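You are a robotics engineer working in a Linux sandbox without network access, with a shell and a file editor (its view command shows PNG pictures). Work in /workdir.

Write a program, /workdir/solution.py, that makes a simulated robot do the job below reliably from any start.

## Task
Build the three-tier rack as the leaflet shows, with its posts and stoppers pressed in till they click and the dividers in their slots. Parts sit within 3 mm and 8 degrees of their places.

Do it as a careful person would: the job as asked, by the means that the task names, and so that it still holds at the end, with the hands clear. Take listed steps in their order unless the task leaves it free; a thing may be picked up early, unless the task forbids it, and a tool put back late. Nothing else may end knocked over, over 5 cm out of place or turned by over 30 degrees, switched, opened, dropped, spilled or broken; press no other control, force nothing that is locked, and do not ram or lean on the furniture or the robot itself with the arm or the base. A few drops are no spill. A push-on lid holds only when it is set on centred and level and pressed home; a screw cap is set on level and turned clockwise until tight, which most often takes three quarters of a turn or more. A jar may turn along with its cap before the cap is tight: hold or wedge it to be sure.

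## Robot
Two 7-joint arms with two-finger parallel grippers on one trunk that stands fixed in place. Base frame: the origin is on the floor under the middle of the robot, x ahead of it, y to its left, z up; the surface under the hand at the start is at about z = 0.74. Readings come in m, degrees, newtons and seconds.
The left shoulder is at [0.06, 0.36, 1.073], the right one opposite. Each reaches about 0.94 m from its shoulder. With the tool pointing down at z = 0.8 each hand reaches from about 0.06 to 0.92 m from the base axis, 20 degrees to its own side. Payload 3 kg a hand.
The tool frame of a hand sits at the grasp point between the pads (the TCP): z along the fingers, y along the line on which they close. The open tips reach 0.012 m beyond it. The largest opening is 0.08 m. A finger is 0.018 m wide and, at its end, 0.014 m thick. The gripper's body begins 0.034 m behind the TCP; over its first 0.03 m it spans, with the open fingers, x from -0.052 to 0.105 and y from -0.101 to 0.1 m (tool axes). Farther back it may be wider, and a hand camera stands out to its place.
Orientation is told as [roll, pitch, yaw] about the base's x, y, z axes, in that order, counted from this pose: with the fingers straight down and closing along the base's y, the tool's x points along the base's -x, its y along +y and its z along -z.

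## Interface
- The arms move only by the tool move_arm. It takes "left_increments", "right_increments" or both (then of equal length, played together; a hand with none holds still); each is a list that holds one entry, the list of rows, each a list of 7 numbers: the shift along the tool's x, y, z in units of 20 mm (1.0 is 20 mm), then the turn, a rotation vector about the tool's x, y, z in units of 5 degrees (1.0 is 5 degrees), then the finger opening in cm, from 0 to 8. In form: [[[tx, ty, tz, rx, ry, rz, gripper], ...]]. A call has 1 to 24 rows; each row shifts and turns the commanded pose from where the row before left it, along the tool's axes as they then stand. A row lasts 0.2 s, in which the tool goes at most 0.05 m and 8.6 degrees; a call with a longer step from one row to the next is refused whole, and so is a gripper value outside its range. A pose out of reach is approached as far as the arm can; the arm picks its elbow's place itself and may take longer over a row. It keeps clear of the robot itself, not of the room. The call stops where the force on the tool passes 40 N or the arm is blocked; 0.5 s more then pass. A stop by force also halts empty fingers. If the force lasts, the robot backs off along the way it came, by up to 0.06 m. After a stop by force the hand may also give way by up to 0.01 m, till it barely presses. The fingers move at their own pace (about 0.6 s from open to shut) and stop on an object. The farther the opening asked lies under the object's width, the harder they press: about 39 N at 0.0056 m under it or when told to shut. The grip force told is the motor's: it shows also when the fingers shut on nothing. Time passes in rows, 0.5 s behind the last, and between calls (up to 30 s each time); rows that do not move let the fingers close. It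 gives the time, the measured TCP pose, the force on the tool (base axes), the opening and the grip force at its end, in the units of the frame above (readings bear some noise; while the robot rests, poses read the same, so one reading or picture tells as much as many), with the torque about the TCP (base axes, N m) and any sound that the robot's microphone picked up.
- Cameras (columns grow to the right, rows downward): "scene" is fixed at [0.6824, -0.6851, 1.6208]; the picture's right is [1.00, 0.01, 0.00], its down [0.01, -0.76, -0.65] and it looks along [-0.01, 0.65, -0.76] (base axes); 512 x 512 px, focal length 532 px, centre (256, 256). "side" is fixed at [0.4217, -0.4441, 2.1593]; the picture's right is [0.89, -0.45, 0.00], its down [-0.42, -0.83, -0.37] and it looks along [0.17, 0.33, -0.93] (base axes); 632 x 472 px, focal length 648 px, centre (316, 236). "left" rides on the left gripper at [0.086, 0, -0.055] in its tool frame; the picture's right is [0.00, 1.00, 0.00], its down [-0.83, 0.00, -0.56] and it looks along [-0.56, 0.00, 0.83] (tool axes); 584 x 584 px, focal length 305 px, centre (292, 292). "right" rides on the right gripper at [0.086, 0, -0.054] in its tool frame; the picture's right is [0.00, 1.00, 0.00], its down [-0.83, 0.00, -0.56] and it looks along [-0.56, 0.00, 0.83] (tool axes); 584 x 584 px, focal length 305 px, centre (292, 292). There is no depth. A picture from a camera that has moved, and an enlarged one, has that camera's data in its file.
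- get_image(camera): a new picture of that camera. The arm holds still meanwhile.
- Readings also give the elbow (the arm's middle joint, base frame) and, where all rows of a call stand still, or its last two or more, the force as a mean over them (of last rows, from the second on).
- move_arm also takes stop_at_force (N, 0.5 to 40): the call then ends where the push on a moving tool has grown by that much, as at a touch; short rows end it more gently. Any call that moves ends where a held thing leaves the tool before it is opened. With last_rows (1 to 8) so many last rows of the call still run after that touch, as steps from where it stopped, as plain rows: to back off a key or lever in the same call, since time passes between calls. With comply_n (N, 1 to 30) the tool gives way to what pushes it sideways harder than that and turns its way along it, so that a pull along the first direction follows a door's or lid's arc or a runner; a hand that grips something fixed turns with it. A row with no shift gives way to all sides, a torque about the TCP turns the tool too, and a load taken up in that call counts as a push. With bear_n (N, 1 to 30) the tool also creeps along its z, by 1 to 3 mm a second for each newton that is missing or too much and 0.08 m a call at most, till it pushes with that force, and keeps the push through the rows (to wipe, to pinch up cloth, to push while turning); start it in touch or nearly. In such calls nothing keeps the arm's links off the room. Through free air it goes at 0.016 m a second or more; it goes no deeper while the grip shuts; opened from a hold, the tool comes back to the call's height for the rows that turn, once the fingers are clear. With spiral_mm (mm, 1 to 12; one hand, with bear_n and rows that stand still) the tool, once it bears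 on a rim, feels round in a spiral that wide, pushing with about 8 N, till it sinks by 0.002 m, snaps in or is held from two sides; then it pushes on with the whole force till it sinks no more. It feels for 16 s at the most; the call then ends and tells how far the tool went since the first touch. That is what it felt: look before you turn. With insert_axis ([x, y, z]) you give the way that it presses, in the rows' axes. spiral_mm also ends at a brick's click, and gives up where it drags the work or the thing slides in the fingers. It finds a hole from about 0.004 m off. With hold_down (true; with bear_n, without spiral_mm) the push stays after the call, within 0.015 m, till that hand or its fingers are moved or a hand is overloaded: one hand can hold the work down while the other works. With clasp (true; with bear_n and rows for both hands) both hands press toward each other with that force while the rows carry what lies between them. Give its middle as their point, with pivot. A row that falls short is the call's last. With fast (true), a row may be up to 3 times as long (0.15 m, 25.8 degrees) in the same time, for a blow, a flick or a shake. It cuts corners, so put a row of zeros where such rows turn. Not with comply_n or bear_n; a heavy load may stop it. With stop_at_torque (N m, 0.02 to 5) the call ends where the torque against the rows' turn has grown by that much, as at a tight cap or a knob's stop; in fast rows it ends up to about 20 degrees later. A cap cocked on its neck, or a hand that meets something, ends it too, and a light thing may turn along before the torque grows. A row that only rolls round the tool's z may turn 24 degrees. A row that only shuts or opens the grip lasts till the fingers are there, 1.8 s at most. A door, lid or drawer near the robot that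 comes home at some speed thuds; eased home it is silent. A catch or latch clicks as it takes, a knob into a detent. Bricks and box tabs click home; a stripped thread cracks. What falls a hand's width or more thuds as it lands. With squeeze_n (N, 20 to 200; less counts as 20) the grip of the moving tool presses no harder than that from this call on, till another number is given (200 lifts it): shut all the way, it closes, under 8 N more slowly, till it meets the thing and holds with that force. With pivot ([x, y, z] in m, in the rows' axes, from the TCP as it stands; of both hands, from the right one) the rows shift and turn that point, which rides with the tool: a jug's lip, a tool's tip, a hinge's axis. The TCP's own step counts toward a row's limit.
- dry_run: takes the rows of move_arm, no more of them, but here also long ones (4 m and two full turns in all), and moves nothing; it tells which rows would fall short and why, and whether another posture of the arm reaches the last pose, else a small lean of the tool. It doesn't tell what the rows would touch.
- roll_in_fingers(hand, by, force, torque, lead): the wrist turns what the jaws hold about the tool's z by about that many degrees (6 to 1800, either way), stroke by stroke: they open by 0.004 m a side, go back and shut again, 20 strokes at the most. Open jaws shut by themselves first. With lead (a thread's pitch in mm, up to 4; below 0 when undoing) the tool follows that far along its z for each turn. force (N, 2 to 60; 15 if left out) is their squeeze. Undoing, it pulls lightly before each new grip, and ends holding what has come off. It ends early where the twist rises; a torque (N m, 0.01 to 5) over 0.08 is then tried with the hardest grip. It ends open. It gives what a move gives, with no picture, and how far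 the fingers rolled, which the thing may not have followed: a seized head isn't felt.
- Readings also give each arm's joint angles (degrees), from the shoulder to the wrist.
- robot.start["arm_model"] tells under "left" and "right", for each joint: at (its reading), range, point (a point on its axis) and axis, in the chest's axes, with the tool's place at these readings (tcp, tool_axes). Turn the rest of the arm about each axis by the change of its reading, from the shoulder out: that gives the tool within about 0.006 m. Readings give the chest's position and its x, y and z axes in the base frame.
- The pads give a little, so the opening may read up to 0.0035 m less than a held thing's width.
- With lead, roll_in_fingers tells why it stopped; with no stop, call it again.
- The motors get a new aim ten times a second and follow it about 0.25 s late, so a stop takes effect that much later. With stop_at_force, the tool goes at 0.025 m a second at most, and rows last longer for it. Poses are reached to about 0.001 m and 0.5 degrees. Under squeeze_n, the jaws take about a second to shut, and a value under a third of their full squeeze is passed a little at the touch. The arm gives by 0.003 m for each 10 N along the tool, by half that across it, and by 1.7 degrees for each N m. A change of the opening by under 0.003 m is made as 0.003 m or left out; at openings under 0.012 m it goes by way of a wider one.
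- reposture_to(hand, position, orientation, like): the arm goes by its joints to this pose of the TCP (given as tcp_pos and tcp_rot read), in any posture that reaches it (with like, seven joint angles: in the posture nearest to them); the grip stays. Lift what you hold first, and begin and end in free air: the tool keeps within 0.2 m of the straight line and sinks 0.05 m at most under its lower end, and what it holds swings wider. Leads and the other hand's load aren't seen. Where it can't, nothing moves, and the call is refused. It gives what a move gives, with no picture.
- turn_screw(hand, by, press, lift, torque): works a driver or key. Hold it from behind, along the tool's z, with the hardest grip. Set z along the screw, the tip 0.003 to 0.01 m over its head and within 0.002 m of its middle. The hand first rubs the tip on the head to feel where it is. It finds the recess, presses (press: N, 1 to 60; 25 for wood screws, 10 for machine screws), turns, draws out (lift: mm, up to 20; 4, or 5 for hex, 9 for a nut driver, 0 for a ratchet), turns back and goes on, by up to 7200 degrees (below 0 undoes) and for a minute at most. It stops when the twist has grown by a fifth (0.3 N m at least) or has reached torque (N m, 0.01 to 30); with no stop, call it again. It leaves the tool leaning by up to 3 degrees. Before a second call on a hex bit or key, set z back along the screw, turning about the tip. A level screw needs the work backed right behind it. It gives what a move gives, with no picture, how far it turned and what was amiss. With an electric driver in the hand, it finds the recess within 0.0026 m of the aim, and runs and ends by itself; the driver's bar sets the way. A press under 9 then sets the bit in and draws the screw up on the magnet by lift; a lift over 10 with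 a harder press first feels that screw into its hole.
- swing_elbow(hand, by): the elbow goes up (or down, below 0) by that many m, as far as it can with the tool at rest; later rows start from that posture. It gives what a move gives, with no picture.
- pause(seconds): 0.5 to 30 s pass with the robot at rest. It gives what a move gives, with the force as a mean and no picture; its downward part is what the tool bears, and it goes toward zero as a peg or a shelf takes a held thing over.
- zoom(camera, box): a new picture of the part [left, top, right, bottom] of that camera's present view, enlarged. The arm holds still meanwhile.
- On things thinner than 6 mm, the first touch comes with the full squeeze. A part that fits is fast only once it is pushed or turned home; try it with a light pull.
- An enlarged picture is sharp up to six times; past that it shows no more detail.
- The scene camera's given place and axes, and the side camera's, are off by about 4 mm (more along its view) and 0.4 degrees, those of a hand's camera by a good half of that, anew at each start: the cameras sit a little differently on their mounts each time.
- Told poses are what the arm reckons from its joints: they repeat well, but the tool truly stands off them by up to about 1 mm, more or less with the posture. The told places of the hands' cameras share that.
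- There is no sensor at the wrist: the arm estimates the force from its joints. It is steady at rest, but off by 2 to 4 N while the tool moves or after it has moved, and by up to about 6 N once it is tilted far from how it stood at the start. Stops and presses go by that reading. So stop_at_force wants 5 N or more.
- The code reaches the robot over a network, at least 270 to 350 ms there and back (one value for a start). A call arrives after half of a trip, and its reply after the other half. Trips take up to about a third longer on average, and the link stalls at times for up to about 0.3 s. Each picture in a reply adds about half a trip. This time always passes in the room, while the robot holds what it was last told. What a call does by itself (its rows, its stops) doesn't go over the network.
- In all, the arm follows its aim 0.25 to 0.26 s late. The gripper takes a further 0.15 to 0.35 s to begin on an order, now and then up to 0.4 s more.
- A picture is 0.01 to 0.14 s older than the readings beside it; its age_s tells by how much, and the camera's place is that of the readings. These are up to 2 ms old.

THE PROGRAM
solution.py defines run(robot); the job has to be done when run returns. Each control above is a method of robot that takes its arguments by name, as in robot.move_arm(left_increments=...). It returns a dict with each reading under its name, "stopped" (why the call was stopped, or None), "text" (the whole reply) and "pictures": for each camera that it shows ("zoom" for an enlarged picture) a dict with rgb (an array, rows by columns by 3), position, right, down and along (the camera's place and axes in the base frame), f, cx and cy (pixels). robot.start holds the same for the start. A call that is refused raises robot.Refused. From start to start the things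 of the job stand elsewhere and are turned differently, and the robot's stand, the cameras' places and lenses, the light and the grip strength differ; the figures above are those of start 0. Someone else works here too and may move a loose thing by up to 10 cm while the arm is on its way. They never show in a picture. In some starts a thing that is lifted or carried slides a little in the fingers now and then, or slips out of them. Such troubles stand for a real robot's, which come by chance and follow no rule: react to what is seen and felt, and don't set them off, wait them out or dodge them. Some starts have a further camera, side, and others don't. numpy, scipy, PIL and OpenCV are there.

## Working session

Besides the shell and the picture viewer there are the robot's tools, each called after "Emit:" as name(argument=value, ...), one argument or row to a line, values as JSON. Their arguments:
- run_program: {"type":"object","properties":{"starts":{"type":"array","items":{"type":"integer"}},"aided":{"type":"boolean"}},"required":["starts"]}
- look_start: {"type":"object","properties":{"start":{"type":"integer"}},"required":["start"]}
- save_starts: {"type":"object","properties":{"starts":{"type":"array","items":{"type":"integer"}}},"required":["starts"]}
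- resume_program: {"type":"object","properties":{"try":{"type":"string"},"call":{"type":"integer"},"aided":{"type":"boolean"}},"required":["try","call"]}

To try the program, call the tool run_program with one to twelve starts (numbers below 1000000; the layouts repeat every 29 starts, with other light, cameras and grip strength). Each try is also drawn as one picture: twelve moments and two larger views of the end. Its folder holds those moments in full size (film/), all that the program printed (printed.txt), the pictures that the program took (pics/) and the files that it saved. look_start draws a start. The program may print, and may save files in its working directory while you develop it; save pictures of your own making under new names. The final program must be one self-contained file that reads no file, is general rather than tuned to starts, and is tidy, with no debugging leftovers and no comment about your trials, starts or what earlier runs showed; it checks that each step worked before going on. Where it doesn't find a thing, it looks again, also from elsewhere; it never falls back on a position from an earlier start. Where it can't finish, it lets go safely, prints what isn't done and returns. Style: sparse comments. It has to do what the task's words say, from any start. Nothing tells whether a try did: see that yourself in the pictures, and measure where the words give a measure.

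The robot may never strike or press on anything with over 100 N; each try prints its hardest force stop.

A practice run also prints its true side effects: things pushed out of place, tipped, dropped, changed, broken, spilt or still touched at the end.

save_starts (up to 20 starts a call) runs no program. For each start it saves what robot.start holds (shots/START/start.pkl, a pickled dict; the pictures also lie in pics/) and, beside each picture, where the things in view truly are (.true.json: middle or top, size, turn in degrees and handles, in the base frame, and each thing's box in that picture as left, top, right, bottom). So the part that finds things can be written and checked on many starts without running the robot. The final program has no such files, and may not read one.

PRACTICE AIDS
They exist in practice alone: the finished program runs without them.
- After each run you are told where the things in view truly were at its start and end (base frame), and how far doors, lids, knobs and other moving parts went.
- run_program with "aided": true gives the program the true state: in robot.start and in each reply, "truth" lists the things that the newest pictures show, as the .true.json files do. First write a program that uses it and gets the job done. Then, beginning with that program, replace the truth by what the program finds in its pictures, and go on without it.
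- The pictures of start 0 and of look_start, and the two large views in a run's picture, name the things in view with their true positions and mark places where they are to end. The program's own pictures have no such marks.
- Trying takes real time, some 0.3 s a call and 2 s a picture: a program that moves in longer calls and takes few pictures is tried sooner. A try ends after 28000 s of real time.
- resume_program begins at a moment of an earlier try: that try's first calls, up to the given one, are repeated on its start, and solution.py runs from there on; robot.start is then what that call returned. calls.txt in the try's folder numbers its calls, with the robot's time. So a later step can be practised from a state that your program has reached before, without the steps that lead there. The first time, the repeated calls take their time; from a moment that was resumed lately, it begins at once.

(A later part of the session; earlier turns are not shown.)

```bash
cd /workdir && cat src/50_planning*
```

```text
BODY = np.vstack([solid.cloud(0.01) for solid in PALM + WRIST[:2]] + [solid.cloud(0.014) for solid in WRIST[2:]])
FINGERS = [solid.cloud(0.003) for solid in fingers(0.0)]
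CLOUDS = {kind: np.vstack([solid.cloud(0.012 if kind == 'tray' else 0.006) for solid in solids])
          for kind, solids in SHAPES.items()}
PITCHES = (0, -12, 12, -24, 24, -35, 35, -45, 45)
LIFT = 0.02
LIKENESS = np.array([20, 20, 20, 0.05, 0, 0.05])


def finger_cloud(opening):
    return np.vstack([cloud + (0, side * opening / 2, 0) for cloud, side in zip(FINGERS, (-1, 1))])


def hand_cloud(opening, held=None, hold=None):
    return np.vstack([BODY, finger_cloud(opening)[::5]] + ([apply(hold, CLOUDS[held.kind])] if held else []))


class Room:
    """The heights of everything on the table, grown by several margins. The hand comes and goes from above."""

    def __init__(self, bench, things):
        self.top = bench.heights(things)
        unknown = np.abs(FLOOR[..., 1] - bench.kit.pose[1, 3]) > 0.43 if bench.kit else True
        self.tight = cv2.dilate(self.top, disc(0.002))
        self.snug = cv2.dilate(self.top, disc(0.006))
        self.wide = cv2.dilate(np.maximum(self.top, np.float32(TABLE + 0.1) * unknown), disc(0.018))
        self.broad = cv2.dilate(self.top, np.ones((61, 61), np.uint8))
        self.known = {}

    @staticmethod
    def sunk(level, points):
        return (level[cell_of(points)] - points[..., 2]).max(-1)

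    def crowding(self, arm, stance, opening):
        """How cramped the hand is at a stance, infinite where it would touch."""
        key = (arm.side, opening, *np.rint(stance * (2000, 2000, 2000, 1, 1, 1)))
            tool = frames(stance)[0]
            tips, body = apply(tool, finger_cloud(opening)), apply(tool, BODY)
            if (self.sunk(self.tight, tips) > -0.8 * MM or self.sunk(self.snug, body) > -3 * MM
                    or self.sunk(self.broad, arm.forearm(stance)[0]) > -0.07):
                self.known[key] = np.inf
            else:
                self.known[key] = (0.4 * ramp(self.sunk(self.snug, tips), 0, 0.006)
                                   + 0.8 * ramp(self.sunk(self.wide, body), -0.012, 0.02))

    def in_sight(self, camera, point):
        line = point + unit(camera - point) * np.arange(0.03, np.linalg.norm(camera - point), 0.005)[:, None]
        return self.sunk(self.tight, line) < 0

    def route(self, arm, start, goal, cloud, level=False):
        """The corners of a path that goes up, across within reach, and down."""
        path = paced([start, goal], 0.01, 3)
        if len(path) <= 3:
            return [path]
        along = np.linspace(0, 1, len(path))
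        if not level:
            path[:, 5] *= 1 - ramp(abs(goal[3] - start[3]), 40, 120) * np.minimum(1.3 * np.sin(np.pi * along), 1)
        low, free = min(start[2], goal[2]), ramp(np.minimum(along, 1 - along) * len(path), 0, 4)
        gaps = np.abs(along[:, None] - along) * len(path)
        for _ in range(3):
            excess = np.maximum(arm.posture(path)[0] - 0.695, 0)
            excess = np.max(excess - 0.004 * gaps, axis=1) * free
            path[:, :2] -= 1.1 * excess[:, None] * unit(path[:, :2] - arm.shoulder[:2])
            tools = frames(path)
            points = cloud @ tools[:, :3, :3].transpose(0, 2, 1) + tools[:, None, :3, 3]
            need = path[:, 2] + np.maximum(self.sunk(self.wide, points) + LIFT,
                                           self.sunk(self.broad, arm.forearm(path)) + 0.08)
            need = np.maximum(np.max(need - 0.012 * np.maximum(gaps - 2, 0), axis=1), low)
            path[:, 2] = np.minimum(np.maximum.accumulate(need), np.maximum.accumulate(need[::-1])[::-1])
        return [np.array([start, path[0]]), path, np.array([path[-1], goal])]


def sweep(legs, step):
    """Rows' stances along the legs of a route, which keep its corners."""
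    pieces = [paced(leg, step)[1:] for leg in legs if np.abs(leg[-1] - leg[0]).max() > 1e-5]
    return np.vstack([legs[0][:1], *pieces, legs[-1][-1:]])


def backed(stance, distance):
    """A stance drawn back along the fingers."""
    return stance - np.pad(distance * frames(stance)[0, :3, 2], (0, 3))


def pinches(frame, points, opening, pitches=PITCHES):
    """Grips that close along a frame's y at these points of it (mm, with a cost), either way round."""
    for (*point, cost), turn, pitch in itertools.product(points, (0, 180), pitches):
        yield stance_of(frame @ frames([*np.multiply(point, MM), turn, 0, pitch])[0], 0.0), opening, cost


def fan(thing, points, yaws, opening):
    """Grips on a round part at these points and yaws at every pitch, with the fingertips above its underside."""
    for ((x, y, z), cost), yaw, pitch in itertools.product(points, yaws, PITCHES):
        tips = 0.012 * np.cos(pitch * DEG) + 0.009 * abs(np.sin(pitch * DEG))
        rise = 0 if thing.upright else max(tips + 1.6 * MM - RADIUS[thing.kind], 0)
        yield np.array([x, y, z + rise, yaw, 0, pitch]), opening, cost


def grips(thing):
    """Ways to take hold of a thing that leave it as it lies: the stance, the opening and a cost."""
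    if thing.kind == 'tray':
        for turn, wall, cost in ((0, 61.5, 0), (180, 61.5, 0), (90, 91.5, 0.4), (270, 91.5, 0.4)):
            yield from pinches(thing.pose @ flat(0, 0, 0, turn), [(0, wall, 30, cost)], 0.022)
    elif thing.kind == 'divider':
        yield from pinches(thing.pose, [(x, 0, 32, abs(x) / 40) for x in range(-30, 31, 15)], 0.02)
    else:
        heights = {('post', True): ((69, 0), (74, 0.3)), ('post', False): ((62, 0), (50, 0.3), (72, 0.4), (40, 1)),
                   ('stopper', True): ((28, 0), (31, 0.5)),
                   ('stopper', False): ((24, 0), (27, 0.15), (29, 0.4), (31, 0.8))}[thing.kind, thing.upright]
        bearing = heading(thing.pose[:3, 2])
        yield from fan(thing, [(apply(thing.pose, UP * height * MM), cost) for height, cost in heights],
                       range(0, 360, 15) if thing.upright else (bearing, bearing + 180), 2 * RADIUS[thing.kind] + 0.014)


def seizes(thing):
    """Grips on a part that only have to get it off its place. A stopper may turn between the pads."""
    if thing.upright or thing.kind == 'tray':
        yield from grips(thing)
    elif thing.kind == 'divider':
        face = thing.pose @ pose(0.02 * UP, spin([-np.sign(thing.pose[2, 1]) * 90 * DEG, 0, 0]))
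        points = [(side * x, 0, 7, abs(x - 35) / 20) for side in (-1, 1) for x in (25, 35, 45)]
        for opening, cost in ((0.054, 0), (0.046, 1)):
            for stance, _, extra in pinches(face, points, opening, (0, -12, 12)):
                yield stance, opening, cost + extra + abs(stance[5]) / 12
    else:
        middle, bearing = thing.middle, heading(thing.pose[:3, 2])
        offsets = (-0.005, 0, 0.005) if thing.kind == 'stopper' else np.arange(-0.04, 0.041, 0.01)
        for turn in range(0, 360, 15 if thing.kind == 'stopper' else 180):
            frame = flat(*middle, bearing + turn)
            slope = (frame[:3, 0] @ thing.pose[:3, 2]) * thing.pose[2, 2]
            across = apply(inverse(frame) @ thing.pose, CLOUDS[thing.kind])[:, 1]
            awkward = 1.5 * abs(np.sin(2 * turn * DEG)) + 0.5 * abs(np.sin(turn * DEG))
            points = [(apply(frame, (x, (across.min() + across.max()) / 2, slope * x)),
                       awkward + 0.6 * abs(x) / offsets[-1]) for x in offsets]
            yield from fan(thing, points, [bearing + turn], np.ptp(across) + 0.011)


def squared(thing, yaw):
    """The pose that a lying round part takes when the pads turn it square to them."""
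    bearing = heading(-thing.pose[:3, 2])
    return lying(thing.kind, thing.middle, bearing + wrap(yaw - bearing, 180), lean(thing.pose)).pose


def alike(kind, goal, cost=0.0):
    """Goals that look the same as this one."""
    return [(goal @ flat(0, 0, 0, turn), cost) for turn in (range(0, 360, 15) if kind in RADIUS else (0, 180))]


def setting(arm, hold, opening, goals, room, yaw, limit=np.inf):
    """The cost, stance and goal of the best way to set down what is held like this."""
    targets, costs = (np.array(values) for values in zip(*goals))
    stances = arm.unwound(stance_of(targets @ inverse(hold), 0.0))
    costs = costs + arm.strain(stances, 0.06) + np.abs(stances[:, 3] - yaw) / 300
    best = limit, None, None
    for k in np.argsort(costs):
        if costs[k] >= best[0]:
            break
        cost = costs[k] + room.crowding(arm, stances[k], opening)
        if cost < best[0]:
            best = cost, stances[k], targets[k]
    return best


@dataclass
class Plan:
    cost: float
    arm: Arm
    thing: Thing
    ways: object
    pick: np.ndarray
    opening: float
    goals: list


def planned(arm, thing, ways, goals, before, after, near=None, limit=np.inf):
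    """The best of these ways for an arm to take a thing in one room, and to set it at one of the goals in another."""
    picks, openings, costs = (np.array(values) for values in zip(*ways(thing)))
    picks = arm.unwound(picks)
    costs = costs + arm.strain(picks, 0.1 if thing.kind == 'post' else 0.05)
    if near is not None:
        costs = costs + np.minimum(np.abs(picks - near) @ LIKENESS, 1.5)
    for failed in thing.failed:
        costs = costs + 3 * ramp(np.abs(picks - failed) @ LIKENESS, 2, 0)
    if thing.kind == 'post' and thing.upright:
        costs = costs + 3 * np.clip(0.5 - arm.sign * thing.middle[1], 0, 1)
    best, least = None, min(cost for _, cost in goals) if goals else 0
    for k in np.argsort(costs):
        if costs[k] + least >= limit:
            break
        lift = max(before.sunk(before.tight, apply(frames(picks[k])[0], finger_cloud(openings[k]))) + MM, 0)
        if lift > 5 * MM:
            continue
        pick = raised(picks[k], lift)
        cost = costs[k] + 200 * lift + before.crowding(arm, pick, openings[k])
        if goals and cost + least < limit:
            turns = thing.kind in RADIUS and not thing.upright and abs(wrap(pick[3] - heading(thing.pose[:3, 2]), 180)) < 50
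            hold = inverse(frames(pick)[0]) @ (squared(thing, pick[3]) if turns else thing.pose)
            rest, place, _ = setting(arm, hold, openings[k], goals, after, pick[3], limit - cost)
            cost = np.inf if place is None else cost + rest
        if cost < limit:
            best, limit = Plan(cost, arm, thing, ways, pick, openings[k], goals), cost
    return best


def handover(giver, goals, room):
    """How a divider held by its edges can pass to the other hand: both stances, and its pose in that hand."""
    taker, body = giver.other, PALM + WRIST + fingers(0.056)
    reach = np.vstack([hand_cloud(0.02) - UP * back for back in (0, 0.02, 0.05)])
    holds = []
    for hold in (giver.hold, giver.hold @ pose(0.04 * UP, DOWN)):
        for stance, opening, cost in grips(Thing('divider', 'yellow', np.eye(4))):
            grip = frames(stance)[0]
            points = apply(hold @ grip, reach)
            gap = min((points @ solid.planes[:, :3].T + solid.planes[:, 3]).max(1).min() for solid in body)
            if gap > 5 * MM:
                cost += setting(taker, inverse(grip), opening, goals, room, 0.0)[0] + 2 * ramp(gap, 0.015, 0.005)
                holds.append((hold @ grip, inverse(grip), cost))
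    best, limit = None, np.inf
    for x, z, yaw, roll in itertools.product((0.5, 0.58), (1.0, 1.15) * bool(holds), range(0, 360, 30), (-45, 45)):
        mine = giver.unwound(np.array([x, 0, z, yaw, roll, 0.0]))
        tools = frames(mine)[0] @ np.array([entry[0] for entry in holds])
        stances = taker.unwound(stance_of(tools, 0.0))
        costs = giver.strain(mine) + taker.strain(stances) + [entry[2] for entry in holds] + 2 * z
        costs[tools[:, 2, 2] > -0.4] = np.inf
        k = np.argmin(costs)
        if costs[k] < limit:
            hands = [apply(tool, hand_cloud(0.06)) for tool in (frames(mine)[0], tools[k])]
            apart = np.linalg.norm(giver.forearm(mine)[0][:, None] - taker.forearm(stances[k])[0], axis=2).min()
            if (apart > 0.22 and giver.sign * (hands[0][:, 1].mean() - hands[1][:, 1].mean()) > 0.05
                    and room.sunk(room.wide, np.vstack(hands)) < -2 * LIFT):
                best, limit = (mine, stances[k], holds[k][1]), costs[k]
    note('   handover', len(holds), round(float(limit), 2), best and (st(best[0]), st(best[1]), twist(best[2])))  #D
    return best
```

```bash
cd /workdir && sed -n 1,330p src/60_job*
```

```text
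PEGS = [flat(x, y, TRAY_HEIGHT - PEG) for x, y in SOCKETS]
SEATS = {'divider': [flat(x, 0, 0.004, 90) for x in SLOTS], 'post': PEGS, 'stopper': PEGS, 'tray': [flat(0, 0, TIER)]}
STEPS = [('divider', 'lavender'), ('post', 'lavender'), ('tray', 'lavender'), ('post', 'pink'), ('tray', 'pink'),
         ('divider', 'teal'), ('stopper', 'teal')]
DEPTH = {'divider': 0.036, 'post': PEG, 'stopper': PEG, 'tray': 0.012}
WIDTH = {'divider': (0.002, 0.007), 'post': (0.014, 0.021), 'stopper': (0.014, 0.046), 'tray': (0.0012, 0.008)}
VIEWS = [(0, -15), (90, 0), (170, 25)]
PECKS = MM * np.array([(0, 0), (0, 1), (0, -1), (0, 0), (1, 0), (-1, 0), (0, 0), (0, 2), (0, -2)])


class GiveUp(Exception):
    """The job cannot be finished."""


class Worker:
    """Moves the arms about the bench, and takes, sets down and fits single parts."""

    def __init__(self, robot):
        self.arms = self.left, self.right = Arm(robot, 'left'), Arm(robot, 'right')
        self.left.other, self.right.other = self.right, self.left
        self.bench = Bench()

    def room(self, without=None):
        gone = [part for thing in (without, self.left.held, self.right.held) if thing for part in self.bench.stack(thing)]
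        return Room(self.bench, [thing for thing in self.bench.things if thing not in gone])

    def way(self, arm, goal, room):
        """The stances up and across to above the goal, and those down to it."""
        level = arm.held is not None and arm.held.kind == 'tray'
        legs = room.route(arm, arm.stance, goal, hand_cloud(arm.opening, arm.held, arm.hold), level)
        parts = [legs[:-1], legs[-1:]] if len(legs) > 1 and legs[-1][0, 2] > goal[2] + 0.04 else [legs]
        return [sweep(part, 0.03 if arm.held else 0.045) for part in parts]

    def fly(self, arm, way):
        arm.go(way[0])
        arm.raise_elbow(0.1 if arm.miss(arm.parked) < 0.02 and not arm.held else 0.008)
        for path in way[1:]:
            arm.go(np.vstack([arm.stance, path[1:]]))

    def park(self, arm):
        if arm.miss(arm.parked) > 0.02:
            self.fly(arm, self.way(arm, arm.parked, self.room()))

    def travel(self, arm, goal):
        way = self.way(arm, goal, self.room())
        if arm.gap(np.vstack(way)) < 0.02:
            self.park(arm.other)
        self.fly(arm, way)
        if arm.miss(goal) > 0.01:
            raise Trouble(f'the {arm.side} arm falls short')

    def look(self, arm, point, turn, pitch, distance=0.27):
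        room, cloud = self.room(), hand_cloud(0.08)
        stance = arm.aimed(point, -arm.sign * turn, pitch, distance, 22)
        stance[2] = max(stance[2], 0.94)
        for _ in range(100):
            if arm.posture(stance)[0][0] > 0.685:
                stance[:2] -= 0.005 * unit(stance[:2] - arm.shoulder[:2])
            elif (room.sunk(room.wide, apply(frames(stance)[0], cloud)) > -LIFT
                  or room.sunk(room.broad, arm.forearm(stance)[0]) > -0.08):
                stance[2] += 0.01
        arm.opening = 0.08
        self.travel(arm, stance)
        return arm.shot()

    def look_round(self, x, y):
        arm = min((arm for arm in self.arms if not arm.held), key=lambda arm: abs(y - arm.shoulder[1]))
        height = max(self.room().top[cell_of(np.array([x, y]))], BOARD)
        return [self.look(arm, (x, y, height), *view) for view in VIEWS]

    def survey(self):
        bench = self.bench = Bench()
        shots = []
        for x, y in ((0.56, 0.23), (0.66, 0.34), (0.5, 0.14)):
            for arm in self.arms:
                self.travel(arm, np.array([x, arm.sign * y - 0.03, 1.1, 0, 0, 0]))
                shots.append(arm.shot())
            bench.find_trays(shots, 0.15)
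            if not bench.missing('tray'):
                break
        else:
            raise Trouble('a tray is not to be seen')
        trays = sorted(bench.things, key=lambda tray: -tray.middle[1])
        for arm, tray in ((self.left, trays[0]), (self.right, trays[2])):
            shots += [self.look(arm, tray.middle - (0.04, 0, 0), *view) for view in VIEWS]
        shots.append(self.look(self.right, trays[1].middle, 170, 25, 0.33))
        drifts = {shot: spread(0.5, 0.04) for shot in shots}
        fit(shots, bench.scene, [resting(thing) for thing in bench.things], (8, 4, 2), drifts, spread(2.5, 0.25))
        bench.find_standing(shots)
        bench.find_kit()
        if bench.kit is None:
            raise Trouble('the posts and dividers are not to be seen')
        fit(shots, bench.scene, [resting(thing) for thing in bench.things], (4, 2), drifts, spread(2.5, 0.25))
        bench.find_leaflet(shots)
        bench.find_table(shots)
        bench.find_stoppers(shots)
        note_bench(bench)  #D
        self.search(bench.doubts)

    def search(self, spots):
        """Looks round these spots, and then over the whole table, till every part is found."""
        bench, shots, visited = self.bench, [], []
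        spots = list(spots) + [apply(bench.kit.pose, (x, y, 0))[:2] for x in (0.06, 0.24) for y in (0.25, -0.25)]
        while spots and len(visited) < 9 and any(bench.missing(kind) for kind in COUNTS):
            spot = spots.pop(0)
            if all(np.linalg.norm(np.subtract(spot, other)) > 0.06 for other in visited):
                note('search', np.array(spot), {kind: bench.missing(kind) for kind in COUNTS})  #D
                visited.append(spot)
                shots += self.look_round(*spot)
                dump(f'search{_LOG["pic"]:03d}_{len(visited)}', self, shots[-3:])  #D
                bench.doubts = []
                known = list(bench.things)  #D
                bench.find_trays(shots)
                bench.find_strays(shots)
                bench.find_stoppers(shots)
                note_picture('search', shots[-3:], [t for t in bench.things if t not in known], bench.scene)  #D
                for t in bench.things: note('   found', t, t.middle, 'lean', round(lean(t.pose))) if t not in known else None  #D
                spots = bench.doubts[:len(visited) % 2] + spots

    def lose(self, thing):
        for part in self.bench.stack(thing):
            self.bench.things.remove(part)
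        self.search([thing.middle[:2]])

    def confirm(self, arm, thing):
        shot = arm.shot()
        there = self.bench.confirm([shot], thing)
        note_picture(f'at_{thing.kind}', [shot], [thing], self.bench.scene)  #D
        if not there:
            if self.bench.load(thing):
                self.bench.find_rack(self.look_round(*thing.middle[:2]), thing)
            else:
                self.lose(thing)
            raise Trouble(f'the {thing} is not where it was')

    def choose(self, things, ways, goals, before=None, after=None):
        """The best plan for taking one of these things to one of these goals, if there is any."""
        before, best = before or self.room(), None
        for thing in things:
            later = after or (self.room(thing) if thing.kind == 'tray' else before)
            for arm in self.arms:
                best = planned(arm, thing, ways, goals, before, later, limit=best.cost if best else np.inf) or best
        return best

    def pick(self, plan):
        arm, thing = plan.arm, plan.thing
        note(f'pick {thing} at', thing.middle, arm.side, f'cost {plan.cost:.2f}', st(plan.pick))  #D
        above = 0.06 if thing.kind == 'tray' else 0.045
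        for _ in range(3):
            arm.opening = 0.05 if thing.upright and thing.kind not in RADIUS else 0.08
            self.travel(arm, self.hover(arm, plan.pick, above))
            self.confirm(arm, thing)
            plan = planned(arm, thing, plan.ways, plan.goals, self.room(), self.room(thing), plan.pick)
            if plan is None:
                raise Trouble(f'the {thing} does not lie as it seemed')
            if arm.miss(self.hover(arm, plan.pick, above)) < 0.015:
                break
        note('   grip', st(plan.pick), f'{plan.opening:.3f} cost {plan.cost:.2f}')  #D
        thing.failed.append(plan.pick)
        arm.opening = plan.opening
        self.travel(arm, raised(arm.stance, -0.003))
        self.travel(arm, raised(plan.pick, above - 0.003))
        arm.settle(raised(plan.pick, above - 0.012))
        if arm.line(plan.pick, 0.005, stop_at_force=10) and arm.miss(plan.pick) > 4 * MM:
            raise Trouble(f'the fingers met something on the way to the {thing}')
        edgewise = thing.kind == 'divider' and not thing.upright
        if edgewise:
            arm.lower(0.003, 6, 0.001)
            arm.ease()
        arm.grip(0.0)
        narrowest, widest = (0.033, 0.043) if edgewise else WIDTH[thing.kind]
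        if not narrowest < arm.width < widest:
            raise Trouble(f'the fingers missed the {thing}')
        thing.failed.clear()
        arm.origin = thing.pose
        aside = apply(inverse(arm.tool), plan.pick[:3]) * (1, 0, 1)
        if thing.kind in RADIUS and not thing.upright and arm.width < 0.024:
            thing.pose = squared(thing, plan.pick[3])
        self.bench.move(thing, arm.tool @ pose(aside) @ inverse(frames(plan.pick)[0]) @ thing.pose)
        arm.take(thing, plan.opening)
        arm.go(paced([arm.stance, raised(arm.stance, 0.03)], 0.008))
        return arm

    def hover(self, arm, pick, height):
        """The stance above a grip at which the fingers can stand open."""
        room = self.room()
        tips = apply(frames(pick)[0], finger_cloud(arm.opening))
        return raised(pick, max(height, room.sunk(room.snug, tips) + 0.005))

    def watch(self, arm, point):
        """Brings the free hand to where its camera sees the other hand's work from the side."""
        helper, room = arm.other, self.room()
        helper.opening = 0.08
        stances = [helper.aimed(point, yaw, slope - 56, distance) for yaw in range(0, 360, 15)
                   for slope in (20, 30, 40) for distance in (0.26, 0.32, 0.4)]
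        stances = np.vstack([helper.stance, helper.unwound(np.array(stances))])
        cameras = frames(stances) @ helper.mount
        sight = point - cameras[:, :3, 3]
        distance = np.linalg.norm(sight, axis=1)
        costs = (0.5 * helper.strain(stances) + 4 * distance + 4 * (1 - np.abs(unit(sight) @ arm.tool[:3, 1]))
                 + np.minimum(np.abs(stances - helper.stance) @ LIKENESS / 6, 0.5)
                 + 5 * arm.hides(point + 0.012 * np.vstack([np.eye(3), -np.eye(3)]), cameras[:, :3, 3]))
        costs[(unit(sight) * cameras[:, :3, 2]).sum(1) < 0.95] = np.inf
        for k in np.argsort(costs)[:np.isfinite(costs).sum()]:
            if (helper.gap(stances[k]) > 0.03 and room.in_sight(cameras[k, :3, 3], point)
                    and room.sunk(room.wide, apply(frames(stances[k])[0], hand_cloud(0.08))) < -LIFT
                    and room.sunk(room.broad, helper.forearm(stances[k])[0]) < -0.08):
                way = self.way(helper, stances[k], room)
                if helper.gap(np.vstack(way)) > 0.01:
                    note(f'   watch {k} cost {costs[k]:.2f}', st(stances[k]))  #D
                    if k:
                        self.fly(helper, way)
                    return True
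        note('   no watch')  #D
        return False

    def inspect(self, arm, tier, point, watched):
        """Measures how the held part lies in the fingers, and where the tier stands."""
        thing, bench = arm.held, self.bench
        shots = [arm.shot()]
        if watched:
            shots.append(arm.other.shot(point, 0.16 if thing.kind in RADIUS else 0.3))
        groups = [Loose([thing], arm.tool, spread((4, 0.6, 4), (1.5, 8, 2))),
                  Loose(bench.stack(tier), tier.pose, spread((4, 4, 0), (0, 0, 2)))]
        former = tier.pose
        before = thing.pose  #D
        dump(f'insp{_LOG["pic"] + 1:03d}', self, shots)  #D
        drifts = {shot: spread(1.5, 0.2) for shot in shots}
        quality = fit(shots, bench.scene, groups, (10, 6, 3, 2, 2), drifts, faint=True)
        note('   inspect', [(str(t), q[0], round(q[1], 2)) for t, q in quality.items()][:2], 'held', twist(inverse(arm.tool) @ thing.pose @ inverse(before) @ arm.tool), 'tier', twist(inverse(former) @ tier.pose), 'drift', *[twist(sh.drift) for sh in shots])  #D
        note_picture(f'insp_{thing.kind}', shots, list(quality), bench.scene, True)  #D
        if quality[tier][1] < 0.35:
            bench.move(tier, former)
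            bench.find_rack(self.look_round(*tier.middle[:2]), tier)
            raise Trouble(f'the {tier} is not where it was')
        if quality[thing][1] < 0.25:
            raise Trouble(f'the {thing} does not lie in the fingers as expected')
        arm.take(thing, arm.clearance)

    def aim(self, arm, goals):
        _, stance, goal = setting(arm, arm.hold, arm.clearance, goals, self.room(), arm.stance[3])
        if goal is None:
            raise Trouble(f'the {arm.held} cannot be set down as it is held')
        note('   aim', st(stance))  #D
        return stance, goal

    def lay(self, arm, goals):
        """Sets the held part down on the table."""
        thing = arm.held
        stance, goal = self.aim(arm, goals)
        self.travel(arm, raised(stance, 0.025))
        arm.settle(raised(stance, 0.018))
        arm.line(raised(stance, -0.003), 0.003, stop_at_force=7)
        arm.ease()
        arm.release(arm.clearance)
        self.bench.move(thing, goal)
        arm.go(paced([arm.stance, raised(arm.stance, 0.035)], 0.01))
        self.travel(arm, raised(stance, 0.05))
        arm.opening = 0.08
        self.travel(arm, raised(stance, 0.06))
        self.confirm(arm, thing)

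    def pass_over(self, giver, goals):
        """The other hand takes a divider by its faces from the hand that holds it by its edges."""
        taker, thing = giver.other, giver.held
        meeting = handover(giver, goals, self.room())
        if meeting is None:
            raise Trouble('the divider cannot be passed to the other hand')
        mine, its, hold = meeting
        self.park(taker)
        self.travel(giver, mine)
        taker.opening = 0.05
        self.fly(taker, self.way(taker, backed(its, 0.16), self.room()))
        taker.settle(backed(its, 0.05))
        thing.pose = giver.tool @ inverse(frames(mine)[0]) @ frames(its)[0] @ hold
        shots = [taker.shot(), giver.shot()]
        group = Loose([thing], giver.tool, spread((4, 1, 3), (3, 6, 2)))
        before = thing.pose  #D
        share = fit(shots, self.bench.scene, [group], (8, 4, 2), {shot: spread(1, 0.2) for shot in shots})[thing][1]
        note('   pass', round(share, 2), twist(inverse(before) @ thing.pose))  #D
        note_picture('pass', shots, [thing], self.bench.scene)  #D
        giver.take(thing, 0.056)
        its = stance_of(thing.pose @ inverse(hold), its[3])
        taker.opening = 0.02
        try:
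            taker.settle(backed(its, 0.03))
            if share < 0.3 or taker.line(its, 0.005, stop_at_force=10) and taker.miss(its) > 4 * MM:
                raise Trouble('the other hand does not get to the divider')
            giver.held = None
            taker.grip(0.0)
            if WIDTH['divider'][0] < taker.width < WIDTH['divider'][1]:
                taker.take(thing, 0.02)
                taker.origin = giver.origin
                giver.release(0.056)
            else:
                taker.release(0.02)
                giver.held = thing
                raise Trouble('the other hand missed the divider')
        finally:
            free = giver if taker.held or taker.dropped else taker
            free.line(backed(free.stance, 0.16))
            self.park(free)
        return taker

    def place(self, arm, goals, tier):
        """Fits the held part to its seat on a tier of the rack."""
        thing = arm.held
        first, goal = self.aim(arm, goals)
        seat, depth = inverse(tier.pose) @ goal, DEPTH[thing.kind]

        def stance(height, offset=(0, 0)):
            return stance_of(tier.pose @ seat @ pose((*offset, height)) @ inverse(arm.hold), first[3])

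        def height():
            return thing.pose[2, 3] - (tier.pose @ seat)[2, 3]

        self.travel(arm, stance(depth + LIFT))
        point = goal[:3, 3] + UP * (depth + LIFT)
        watched = self.watch(arm, point)
        for offset in PECKS:
            for _ in range(0 if offset.any() else 3):
                if arm.miss(stance(depth + LIFT)) > 5 * MM:
                    arm.settle(stance(depth + LIFT))
                self.inspect(arm, tier, point, watched)
                if arm.miss(stance(depth + LIFT)) < 5 * MM:
                    break
            arm.settle(stance(depth + 0.005, offset))
            arm.line(stance(-0.005, offset), 0.0025, stop_at_force=7)
```

```bash
cd /workdir && sed -n 330,610p src/60_job*; cat dev.py
```

```text
            arm.line(stance(-0.005, offset), 0.0025, stop_at_force=7)
            note(f'   down to {height() * 1000:.1f} mm, aside', mm(thing.pose[:2, 3] - (tier.pose @ seat)[:2, 3]))  #D
            if arm.clicked or height() < 3.5 * MM:
                break
            arm.go(paced([arm.stance, raised(arm.stance, depth + 0.007 - height())], 0.008))
        else:
            raise Trouble(f'the {thing} does not go into its place')
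        if thing.kind in RADIUS:
            for force in (16, 24, 32):
                if not arm.clicked:
                    arm.lower(0.004 + force * 0.6 * MM, force, 0.0012)
            note(f'   pressed to {height() * 1000:.1f} mm, clicked', arm.clicked)  #D
            if not arm.clicked:
                raise Trouble(f'the {thing} does not click')
        arm.ease()
        arm.release(arm.clearance)
        thing.pose, thing.tray = tier.pose @ seat, tier
        arm.go(paced([arm.stance, raised(arm.stance, 0.045)], 0.012))
        if thing.kind not in RADIUS:
            shots = [arm.other.shot(point, 0.3) if watched else arm.shot()]
            if not self.seated(shots, thing) and not self.seated(self.look_round(*thing.middle[:2]), thing):
                self.lose(thing)
                raise Trouble(f'the {thing} does not sit in its place')

    def seated(self, shots, thing):
        """Whether the pictures show a part on its seat."""
        tier, seat, middle = thing.tray, thing.pose, thing.middle
        groups = [Loose([thing], seat, spread(2, 1.5)), Loose([tier], tier.pose, spread(0, 0))]
        drifts = {shot: spread(3, 0.3) for shot in shots}
        seen, share = fit(shots, self.bench.scene, groups, (6, 3, 2), drifts, faint=True)[thing]
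        note('   seated', thing, seen, round(share, 2), twist(inverse(seat) @ thing.pose))  #D
        note_picture(f'done_{thing.kind}', shots, [thing, tier], self.bench.scene, True)  #D
        shift, turn = np.linalg.norm(thing.middle - middle), Rotation.from_matrix(thing.pose[:3, :3] @ seat[:3, :3].T)
        thing.pose = seat
        return seen > 10 and share > 0.4 and shift < 2.6 * MM and turn.magnitude() < 4 * DEG


class Job(Worker):
    """Decides what goes where and when."""

    site = None

    def effort(self, frame):
        """How hard the sockets of a base standing here are to reach, infinite unless all are over the board."""
        sockets = apply(frame, [seat[:3, 3] for seat in PEGS])[:, :2]
        if lean(frame) > 2 or frame[2, 3] > BOARD + 4 * MM or any(self.bench.ground(x, y) != BOARD for x, y in sockets):
            return np.inf
        reach = np.min([np.linalg.norm(sockets - arm.shoulder[:2], axis=1) for arm in self.arms], axis=0)
        return ((np.maximum(reach - 0.76, 0) / 0.08) ** 2).sum()

    def covered(self, frame):
        local = [apply(inverse(frame), stopper.middle) for stopper in self.bench.loose('stopper')]
        return [stopper for stopper, (x, y, _) in zip(self.bench.loose('stopper'), local)
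                if abs(x) < 0.135 and abs(y) < 0.105]

    def choose_site(self):
        bench = self.bench
        base = bench.tray(TRAYS[0])
        room = Room(bench, [thing for thing in bench.things if thing not in bench.stack(base) + bench.loose('stopper')])
        stuck = [stopper for stopper in bench.loose('stopper') if self.choose([stopper], seizes, None) is None]

        def blocked(frame):
            trays = [Thing('tray', '', frame)]
            near = Room(bench, [thing for thing in bench.things if thing not in bench.stack(base)] + trays)
            return 4 * sum(self.choose([stopper], seizes, None, near) is None for stopper in stuck)

        sites = []
        for x, y in itertools.product((0.1125, 0.125, 0.14, 0.16), np.arange(-0.08, 0.09, 0.02)):
            frame = bench.kit.pose @ flat(x, y, 0, 90)
            outline = apply(frame, CLOUDS['tray']) * (1, 1, 0) + UP * BOARD
            if room.sunk(room.snug, outline) < MM and not set(stuck) & set(self.covered(frame)):
                cramped = room.sunk(room.wide, outline) > 0.02
                sites.append((self.effort(frame) + 1.5 + 0.7 * len(self.covered(frame)) + cramped + 3 * abs(y), frame))
        best = self.effort(base.pose) + 4 * len(stuck), base.pose
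        for cost, frame in sorted(sites, key=lambda site: site[0]):
            if cost < best[0]:
                best = min(best, (cost + (blocked(frame) if stuck else 0), frame), key=lambda site: site[0])
        note('site', round(self.effort(base.pose), 2), len(stuck), round(best[0], 2), best[1][:2, 3])  #D
        return best[1]

    def finished(self, parts):
        """The room as it will be when only these parts are left to fit."""
        top = self.site @ flat(0, 0, 2 * TIER)
        rack = [Thing('tray', '', top)] + [Thing('divider', '', top @ seat) for seat in SEATS['divider']]
        return Room(self.bench, rack + parts)

    def spots(self, thing, later):
        """Level places where a small part may lie from now on, the roomiest first."""
        top, kit = np.maximum(self.room(thing).top, later.top), self.bench.kit.pose
        size = 0.02 if thing.kind == 'stopper' else 0.04
        even = (cv2.dilate(top, disc(size + 0.002)) - top < MM) & (top - cv2.erode(top, disc(0.7 * size)) < MM)
        even &= (top < HOLDER + MM) & (cv2.erode(self.bench.bare.astype(np.uint8), disc(0.014)) > 0)
        grid = np.array(list(itertools.product(np.arange(-0.06, 0.23, 0.005), np.arange(-0.35, 0.355, 0.005), [0])))
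        holes = POST_HOLES + STOPPER_HOLES + [(x + along, y) for x, y in DIVIDER_HOLES for along in np.arange(-6, 7) / 100]
        solid = np.linalg.norm(grid[:, None, :2] - np.array(holes), axis=2).min(1) > 0.021
        spots = apply(kit, grid[solid])
        spots[:, 2] = top[cell_of(spots)]
        spots = spots[even[cell_of(spots)]]
        around = sum(cv2.blur(top, (size, size)) for size in (41, 161))[cell_of(spots)] - 1.5 * spots[:, 2]
        chosen = []
        for spot in spots[np.argsort(around + 0.1 * spots[:, 0])]:
            if all(np.linalg.norm(spot - other) > 0.06 for other in chosen):
                chosen.append(spot)
        return [spot + UP * (RADIUS.get(thing.kind, 0) + MM) for spot in chosen[:14]]

    def relay(self, things, sockets, later, below=np.inf):
        """Lays one of these round parts where it goes better to one of the sockets, if that can be done."""
        kind, goals = things[0].kind, []
        if self.choose(things, seizes, None) is None:
            return False
        for spot, bearing in itertools.product(self.spots(things[0], later), range(-20, 340, 90)):
            ghost = [lying(kind, spot, bearing)]
            onward = self.choose(ghost, grips, sockets, later, later)
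            cost = min(onward.cost, 7) if onward else 8 if self.choose(ghost, seizes, None, later) else np.inf
            goals += [(lying(kind, spot, bearing + turn).pose, 2 * cost + abs(turn) / 60)
                      for turn in (-30, 0, 30) if cost < below]
        plan = self.choose(things, seizes, goals) if goals else None
        note('relay', kind, len(goals), sorted(round(float(c) / 2, 1) for _, c in goals[1::3])[:8], plan and round(plan.cost, 1))  #D
        if plan:
            self.lay(self.pick(plan), goals)
        return plan is not None

    def clear_stoppers(self):
        """Moves away the stoppers that the rack would cover or make hard to take."""
        base, stoppers = self.bench.tray(TRAYS[0]), self.bench.loose('stopper')
        sockets = [goal for seat in PEGS for goal in alike('stopper', self.site @ flat(0, 0, 2 * TIER) @ seat)]
        for stopper in stoppers:
            later = self.choose([stopper], seizes, None, self.finished(stoppers))
            needed = later is None or self.site is not base.pose and stopper in self.covered(self.site)
            if not needed and later.cost > 2.5:
                now = self.choose([stopper], seizes, None)
                needed = now is not None and now.cost < later.cost - 1
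            if needed:
                self.relay([stopper], sockets, self.finished([other for other in stoppers if other is not stopper]))

    def set_base(self):
        base = self.bench.tray(TRAYS[0])
        self.site = self.choose_site()
        self.clear_stoppers()
        if self.site is not base.pose and not self.covered(self.site):
            plan = self.choose([base], grips, alike('tray', self.site))
            if plan:
                self.lay(self.pick(plan), plan.goals)

    def open_seats(self, kind, tier):
        """The poses of the seats that are still empty, the farthest first."""
        seats = [tier.pose @ seat for seat in SEATS[kind]]
        return sorted((seat for seat in seats if all(np.linalg.norm(part.pose[:3, 3] - seat[:3, 3]) > 0.01
                                                     for part in self.bench.load(tier))), key=lambda seat: -seat[0, 3])

    def fetch(self, kind, tier, goals):
        """Takes up a part in such a way that it can go to one of the goals."""
        things = self.bench.loose(kind)
        if kind == 'tray':
            things = [thing for thing in things if TRAYS.index(thing.colour) == TRAYS.index(tier.colour) + 1]
        if not things:
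            self.search([])
            raise Trouble(f'a {kind} is not to be found')
        fallen = [thing for thing in things if not thing.upright and kind != 'stopper']
        plan = self.choose(fallen, seizes, None) if kind == 'divider' else None
        if plan:
            return self.pick(plan)
        for group in (fallen, things):
            group = [thing for thing in group if thing.upright or kind != 'divider']
            for _ in range(4 * bool(group)):
                plan = self.choose(group, grips, goals)
                loose = [thing for thing in group if not thing.upright and kind in RADIUS]
                if plan and (plan.cost < 4.5 or plan.thing.upright) or not loose:
                    break
                later = self.room(loose[0] if len(loose) == 1 else None)
                if not self.relay(loose, goals, later, plan.cost - 1 if plan else np.inf):
                    break
            else:
                plan = self.choose(group, grips, goals)
            if plan:
                return self.pick(plan)
        raise Trouble(f'no {kind} can be brought to its place')

    def fill(self, kind, colour):
        """Fits one more part of a kind to the tier of this colour."""
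        bench = self.bench
        base, tier = bench.tray(TRAYS[0]), bench.tray(colour)
        if tier is None or base is None:
            self.search([])
            raise Trouble(f'the {colour} tray is not to be found')
        arm = next((arm for arm in self.arms if arm.held), None)
        if arm and arm.held is not base and arm.held.kind == kind:
            note('   still holding')  #D
        else:
            if arm:
                self.put_back(arm)
            if all(part.kind == 'divider' for part in bench.load(base)):
                self.set_base()
            self.site, arm = base.pose, None
            if kind != 'stopper':
                self.clear_stoppers()
        seats = self.open_seats(kind, tier)
        note('STEP', kind, colour, seats[0][:3, 3])  #D
        goals = [goal for k, seat in enumerate(seats) for goal in alike(kind, seat, 0 if kind == 'stopper' else 3 * k)]
        arm = arm or self.fetch(kind, tier, goals)
        if kind == 'divider' and arm.width > 0.02:
            arm = self.pass_over(arm, goals)
        self.place(arm, goals, tier)

    def put_back(self, arm):
        """Sets the held part down where it came from, in its holder, or else on a free spot."""
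        thing = arm.held
        goals = [(arm.origin, 0.0)]
        goals += [goal for hole in self.bench.free_holes(thing.kind) for goal in alike(thing.kind, hole, 2)]
        lowest = thing.middle[2] - apply(thing.pose, CLOUDS[thing.kind])[:, 2].min() - RADIUS.get(thing.kind, 0)
        goals += [(pose(spot + UP * lowest - thing.middle) @ thing.pose, 20) for spot in self.spots(thing, self.room())]
        self.lay(arm, goals)

    def recover(self, afresh):
        """Lifts the hands clear and finds what was dropped. Puts back what is held if the step is to begin afresh."""
        for arm in self.arms:
            if not arm.held and arm.opening < 0.01:
                arm.release(min(max(arm.clearance, arm.width + 0.012), 0.08))
            room = self.room()
            depth = room.sunk(room.wide, apply(arm.tool, hand_cloud(arm.opening, arm.held, arm.hold))) + LIFT
            if depth > 0:
                arm.follow(paced([arm.stance, raised(arm.stance, min(depth, 0.04))], 0.01))
        for arm in self.arms:
            thing, arm.dropped = arm.dropped, None
            if thing:
                self.lose(thing)
            if arm.held and afresh:
                self.put_back(arm)

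    def persist(self, step, *arguments):
        for attempt in range(9):
            try:
                if attempt:
                    self.recover(attempt % 3 == 0)
                return step(*arguments)
            except Trouble as trouble:
                reason = trouble
                print(f'Trying again, as {trouble}.')
                note('TROUBLE', trouble)  #D
        raise GiveUp(reason)

    def unfinished(self):
        return [(kind, colour) for kind, colour in STEPS
                if self.bench.tray(colour) is None or self.open_seats(kind, self.bench.tray(colour))]

    def build(self):
        if not self.bench.things:  #D
            self.persist(self.survey)  #D
        while self.unfinished():
            dump(f'job{self.left.time:04.0f}', self)  #D
            self.persist(self.fill, *self.unfinished()[0])

    def withdraw(self):
        for _ in range(3):
            try:
                self.recover(True)
                for arm in self.arms:
                    self.park(arm)
                return
            except Trouble as trouble:
                print(f'While clearing up, {trouble}.')


def run(robot):
    job = resumed(robot) or Job(robot)  #D
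    try:
        job.build()
        print('The rack is built.')
    except GiveUp as reason:
        print(f'The rack is not finished, as {reason}.')
        note('GIVEUP', reason)  #D
    job.withdraw()
import json,glob,pickle,numpy as np,cv2
from PIL import Image
from vis import load,save
def src(*names,g=None):
    g=g if g is not None else {}
    for f in sorted(glob.glob('/workdir/src/*.py')):
        if not names or any(n in f for n in names): exec(compile(open(f).read(),f,'exec'),g)
    return g
def truth(s):
    th={}
    for f in glob.glob(f'/workdir/shots/{s%29}/pics/*.true.json'):
        for t in json.load(open(f))['things']: th[(t['name'],tuple(t['centre']))]=t
    return list(th.values())
def true_things(G,s):
    out=[]
    for t in truth(s):
        c=t['centre']; n=t['name']
        if 'tray' in n: out.append(G['Thing']('tray',n.split()[0],G['flat'](c[0],c[1],c[2]-.02,t['yaw'])))
        if 'divider' in n: out.append(G['Thing']('divider','yellow',G['flat'](c[0],c[1],c[2]-.02,t['yaw']+90)))
        if 'post' in n: out.append(G['Thing']('post','white',G['flat'](c[0],c[1],c[2]-.0455)))
    return out
def mount(G,s,side):
    d=pickle.load(open(f'/workdir/shots/{s%29}/start.pkl','rb'))
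    from scipy.spatial.transform import Rotation as Ro
    T=G['pose'](d[side+'_tcp_pos'],Ro.from_euler('xyz',d[side+'_tcp_rot'],degrees=True).as_matrix()@G['DOWN'])
    return G['inverse'](T)@G['camera_pose'](d['pictures'][side])
def survey_shots(G,s):
    eyes={k:G['Eye']() for k in('left','right')}; shots=[]
    for f in sorted(glob.glob(f'/workdir/runs/007_start{s}/pics/*.png')):
        if '/000_' in f: continue
        side='left' if 'left' in f else 'right'; p=load(f)
        T=G['camera_pose'](p)@G['inverse'](mount(G,s,side))
        sh=G['Shot'](p,eyes[side],[(T,G['fingers'](0.08)+G['PALM'][:1])]); sh.name=f.split('/')[-1]; shots.append(sh)
    return eyes,shots
def overlay(sh,things,scene,span=None,scale=1):
    im=cv2.resize(np.clip(sh.rgb,0,255).astype(np.uint8),None,fx=scale,fy=scale,interpolation=cv2.INTER_CUBIC)
    for t in things:
        P,px,n=sh.outline(t,scene)
        if span: _,_,off,gr=sh.edges(t,scene,span)
        for i,q in enumerate(px):
            c=(0,255,0) if not span or np.isfinite(off[i]) else (255,0,0)
            cv2.circle(im,tuple(int(round((v*scale-.5)*8)) for v in q),6,c,-1,cv2.LINE_AA,3)
    return im
```

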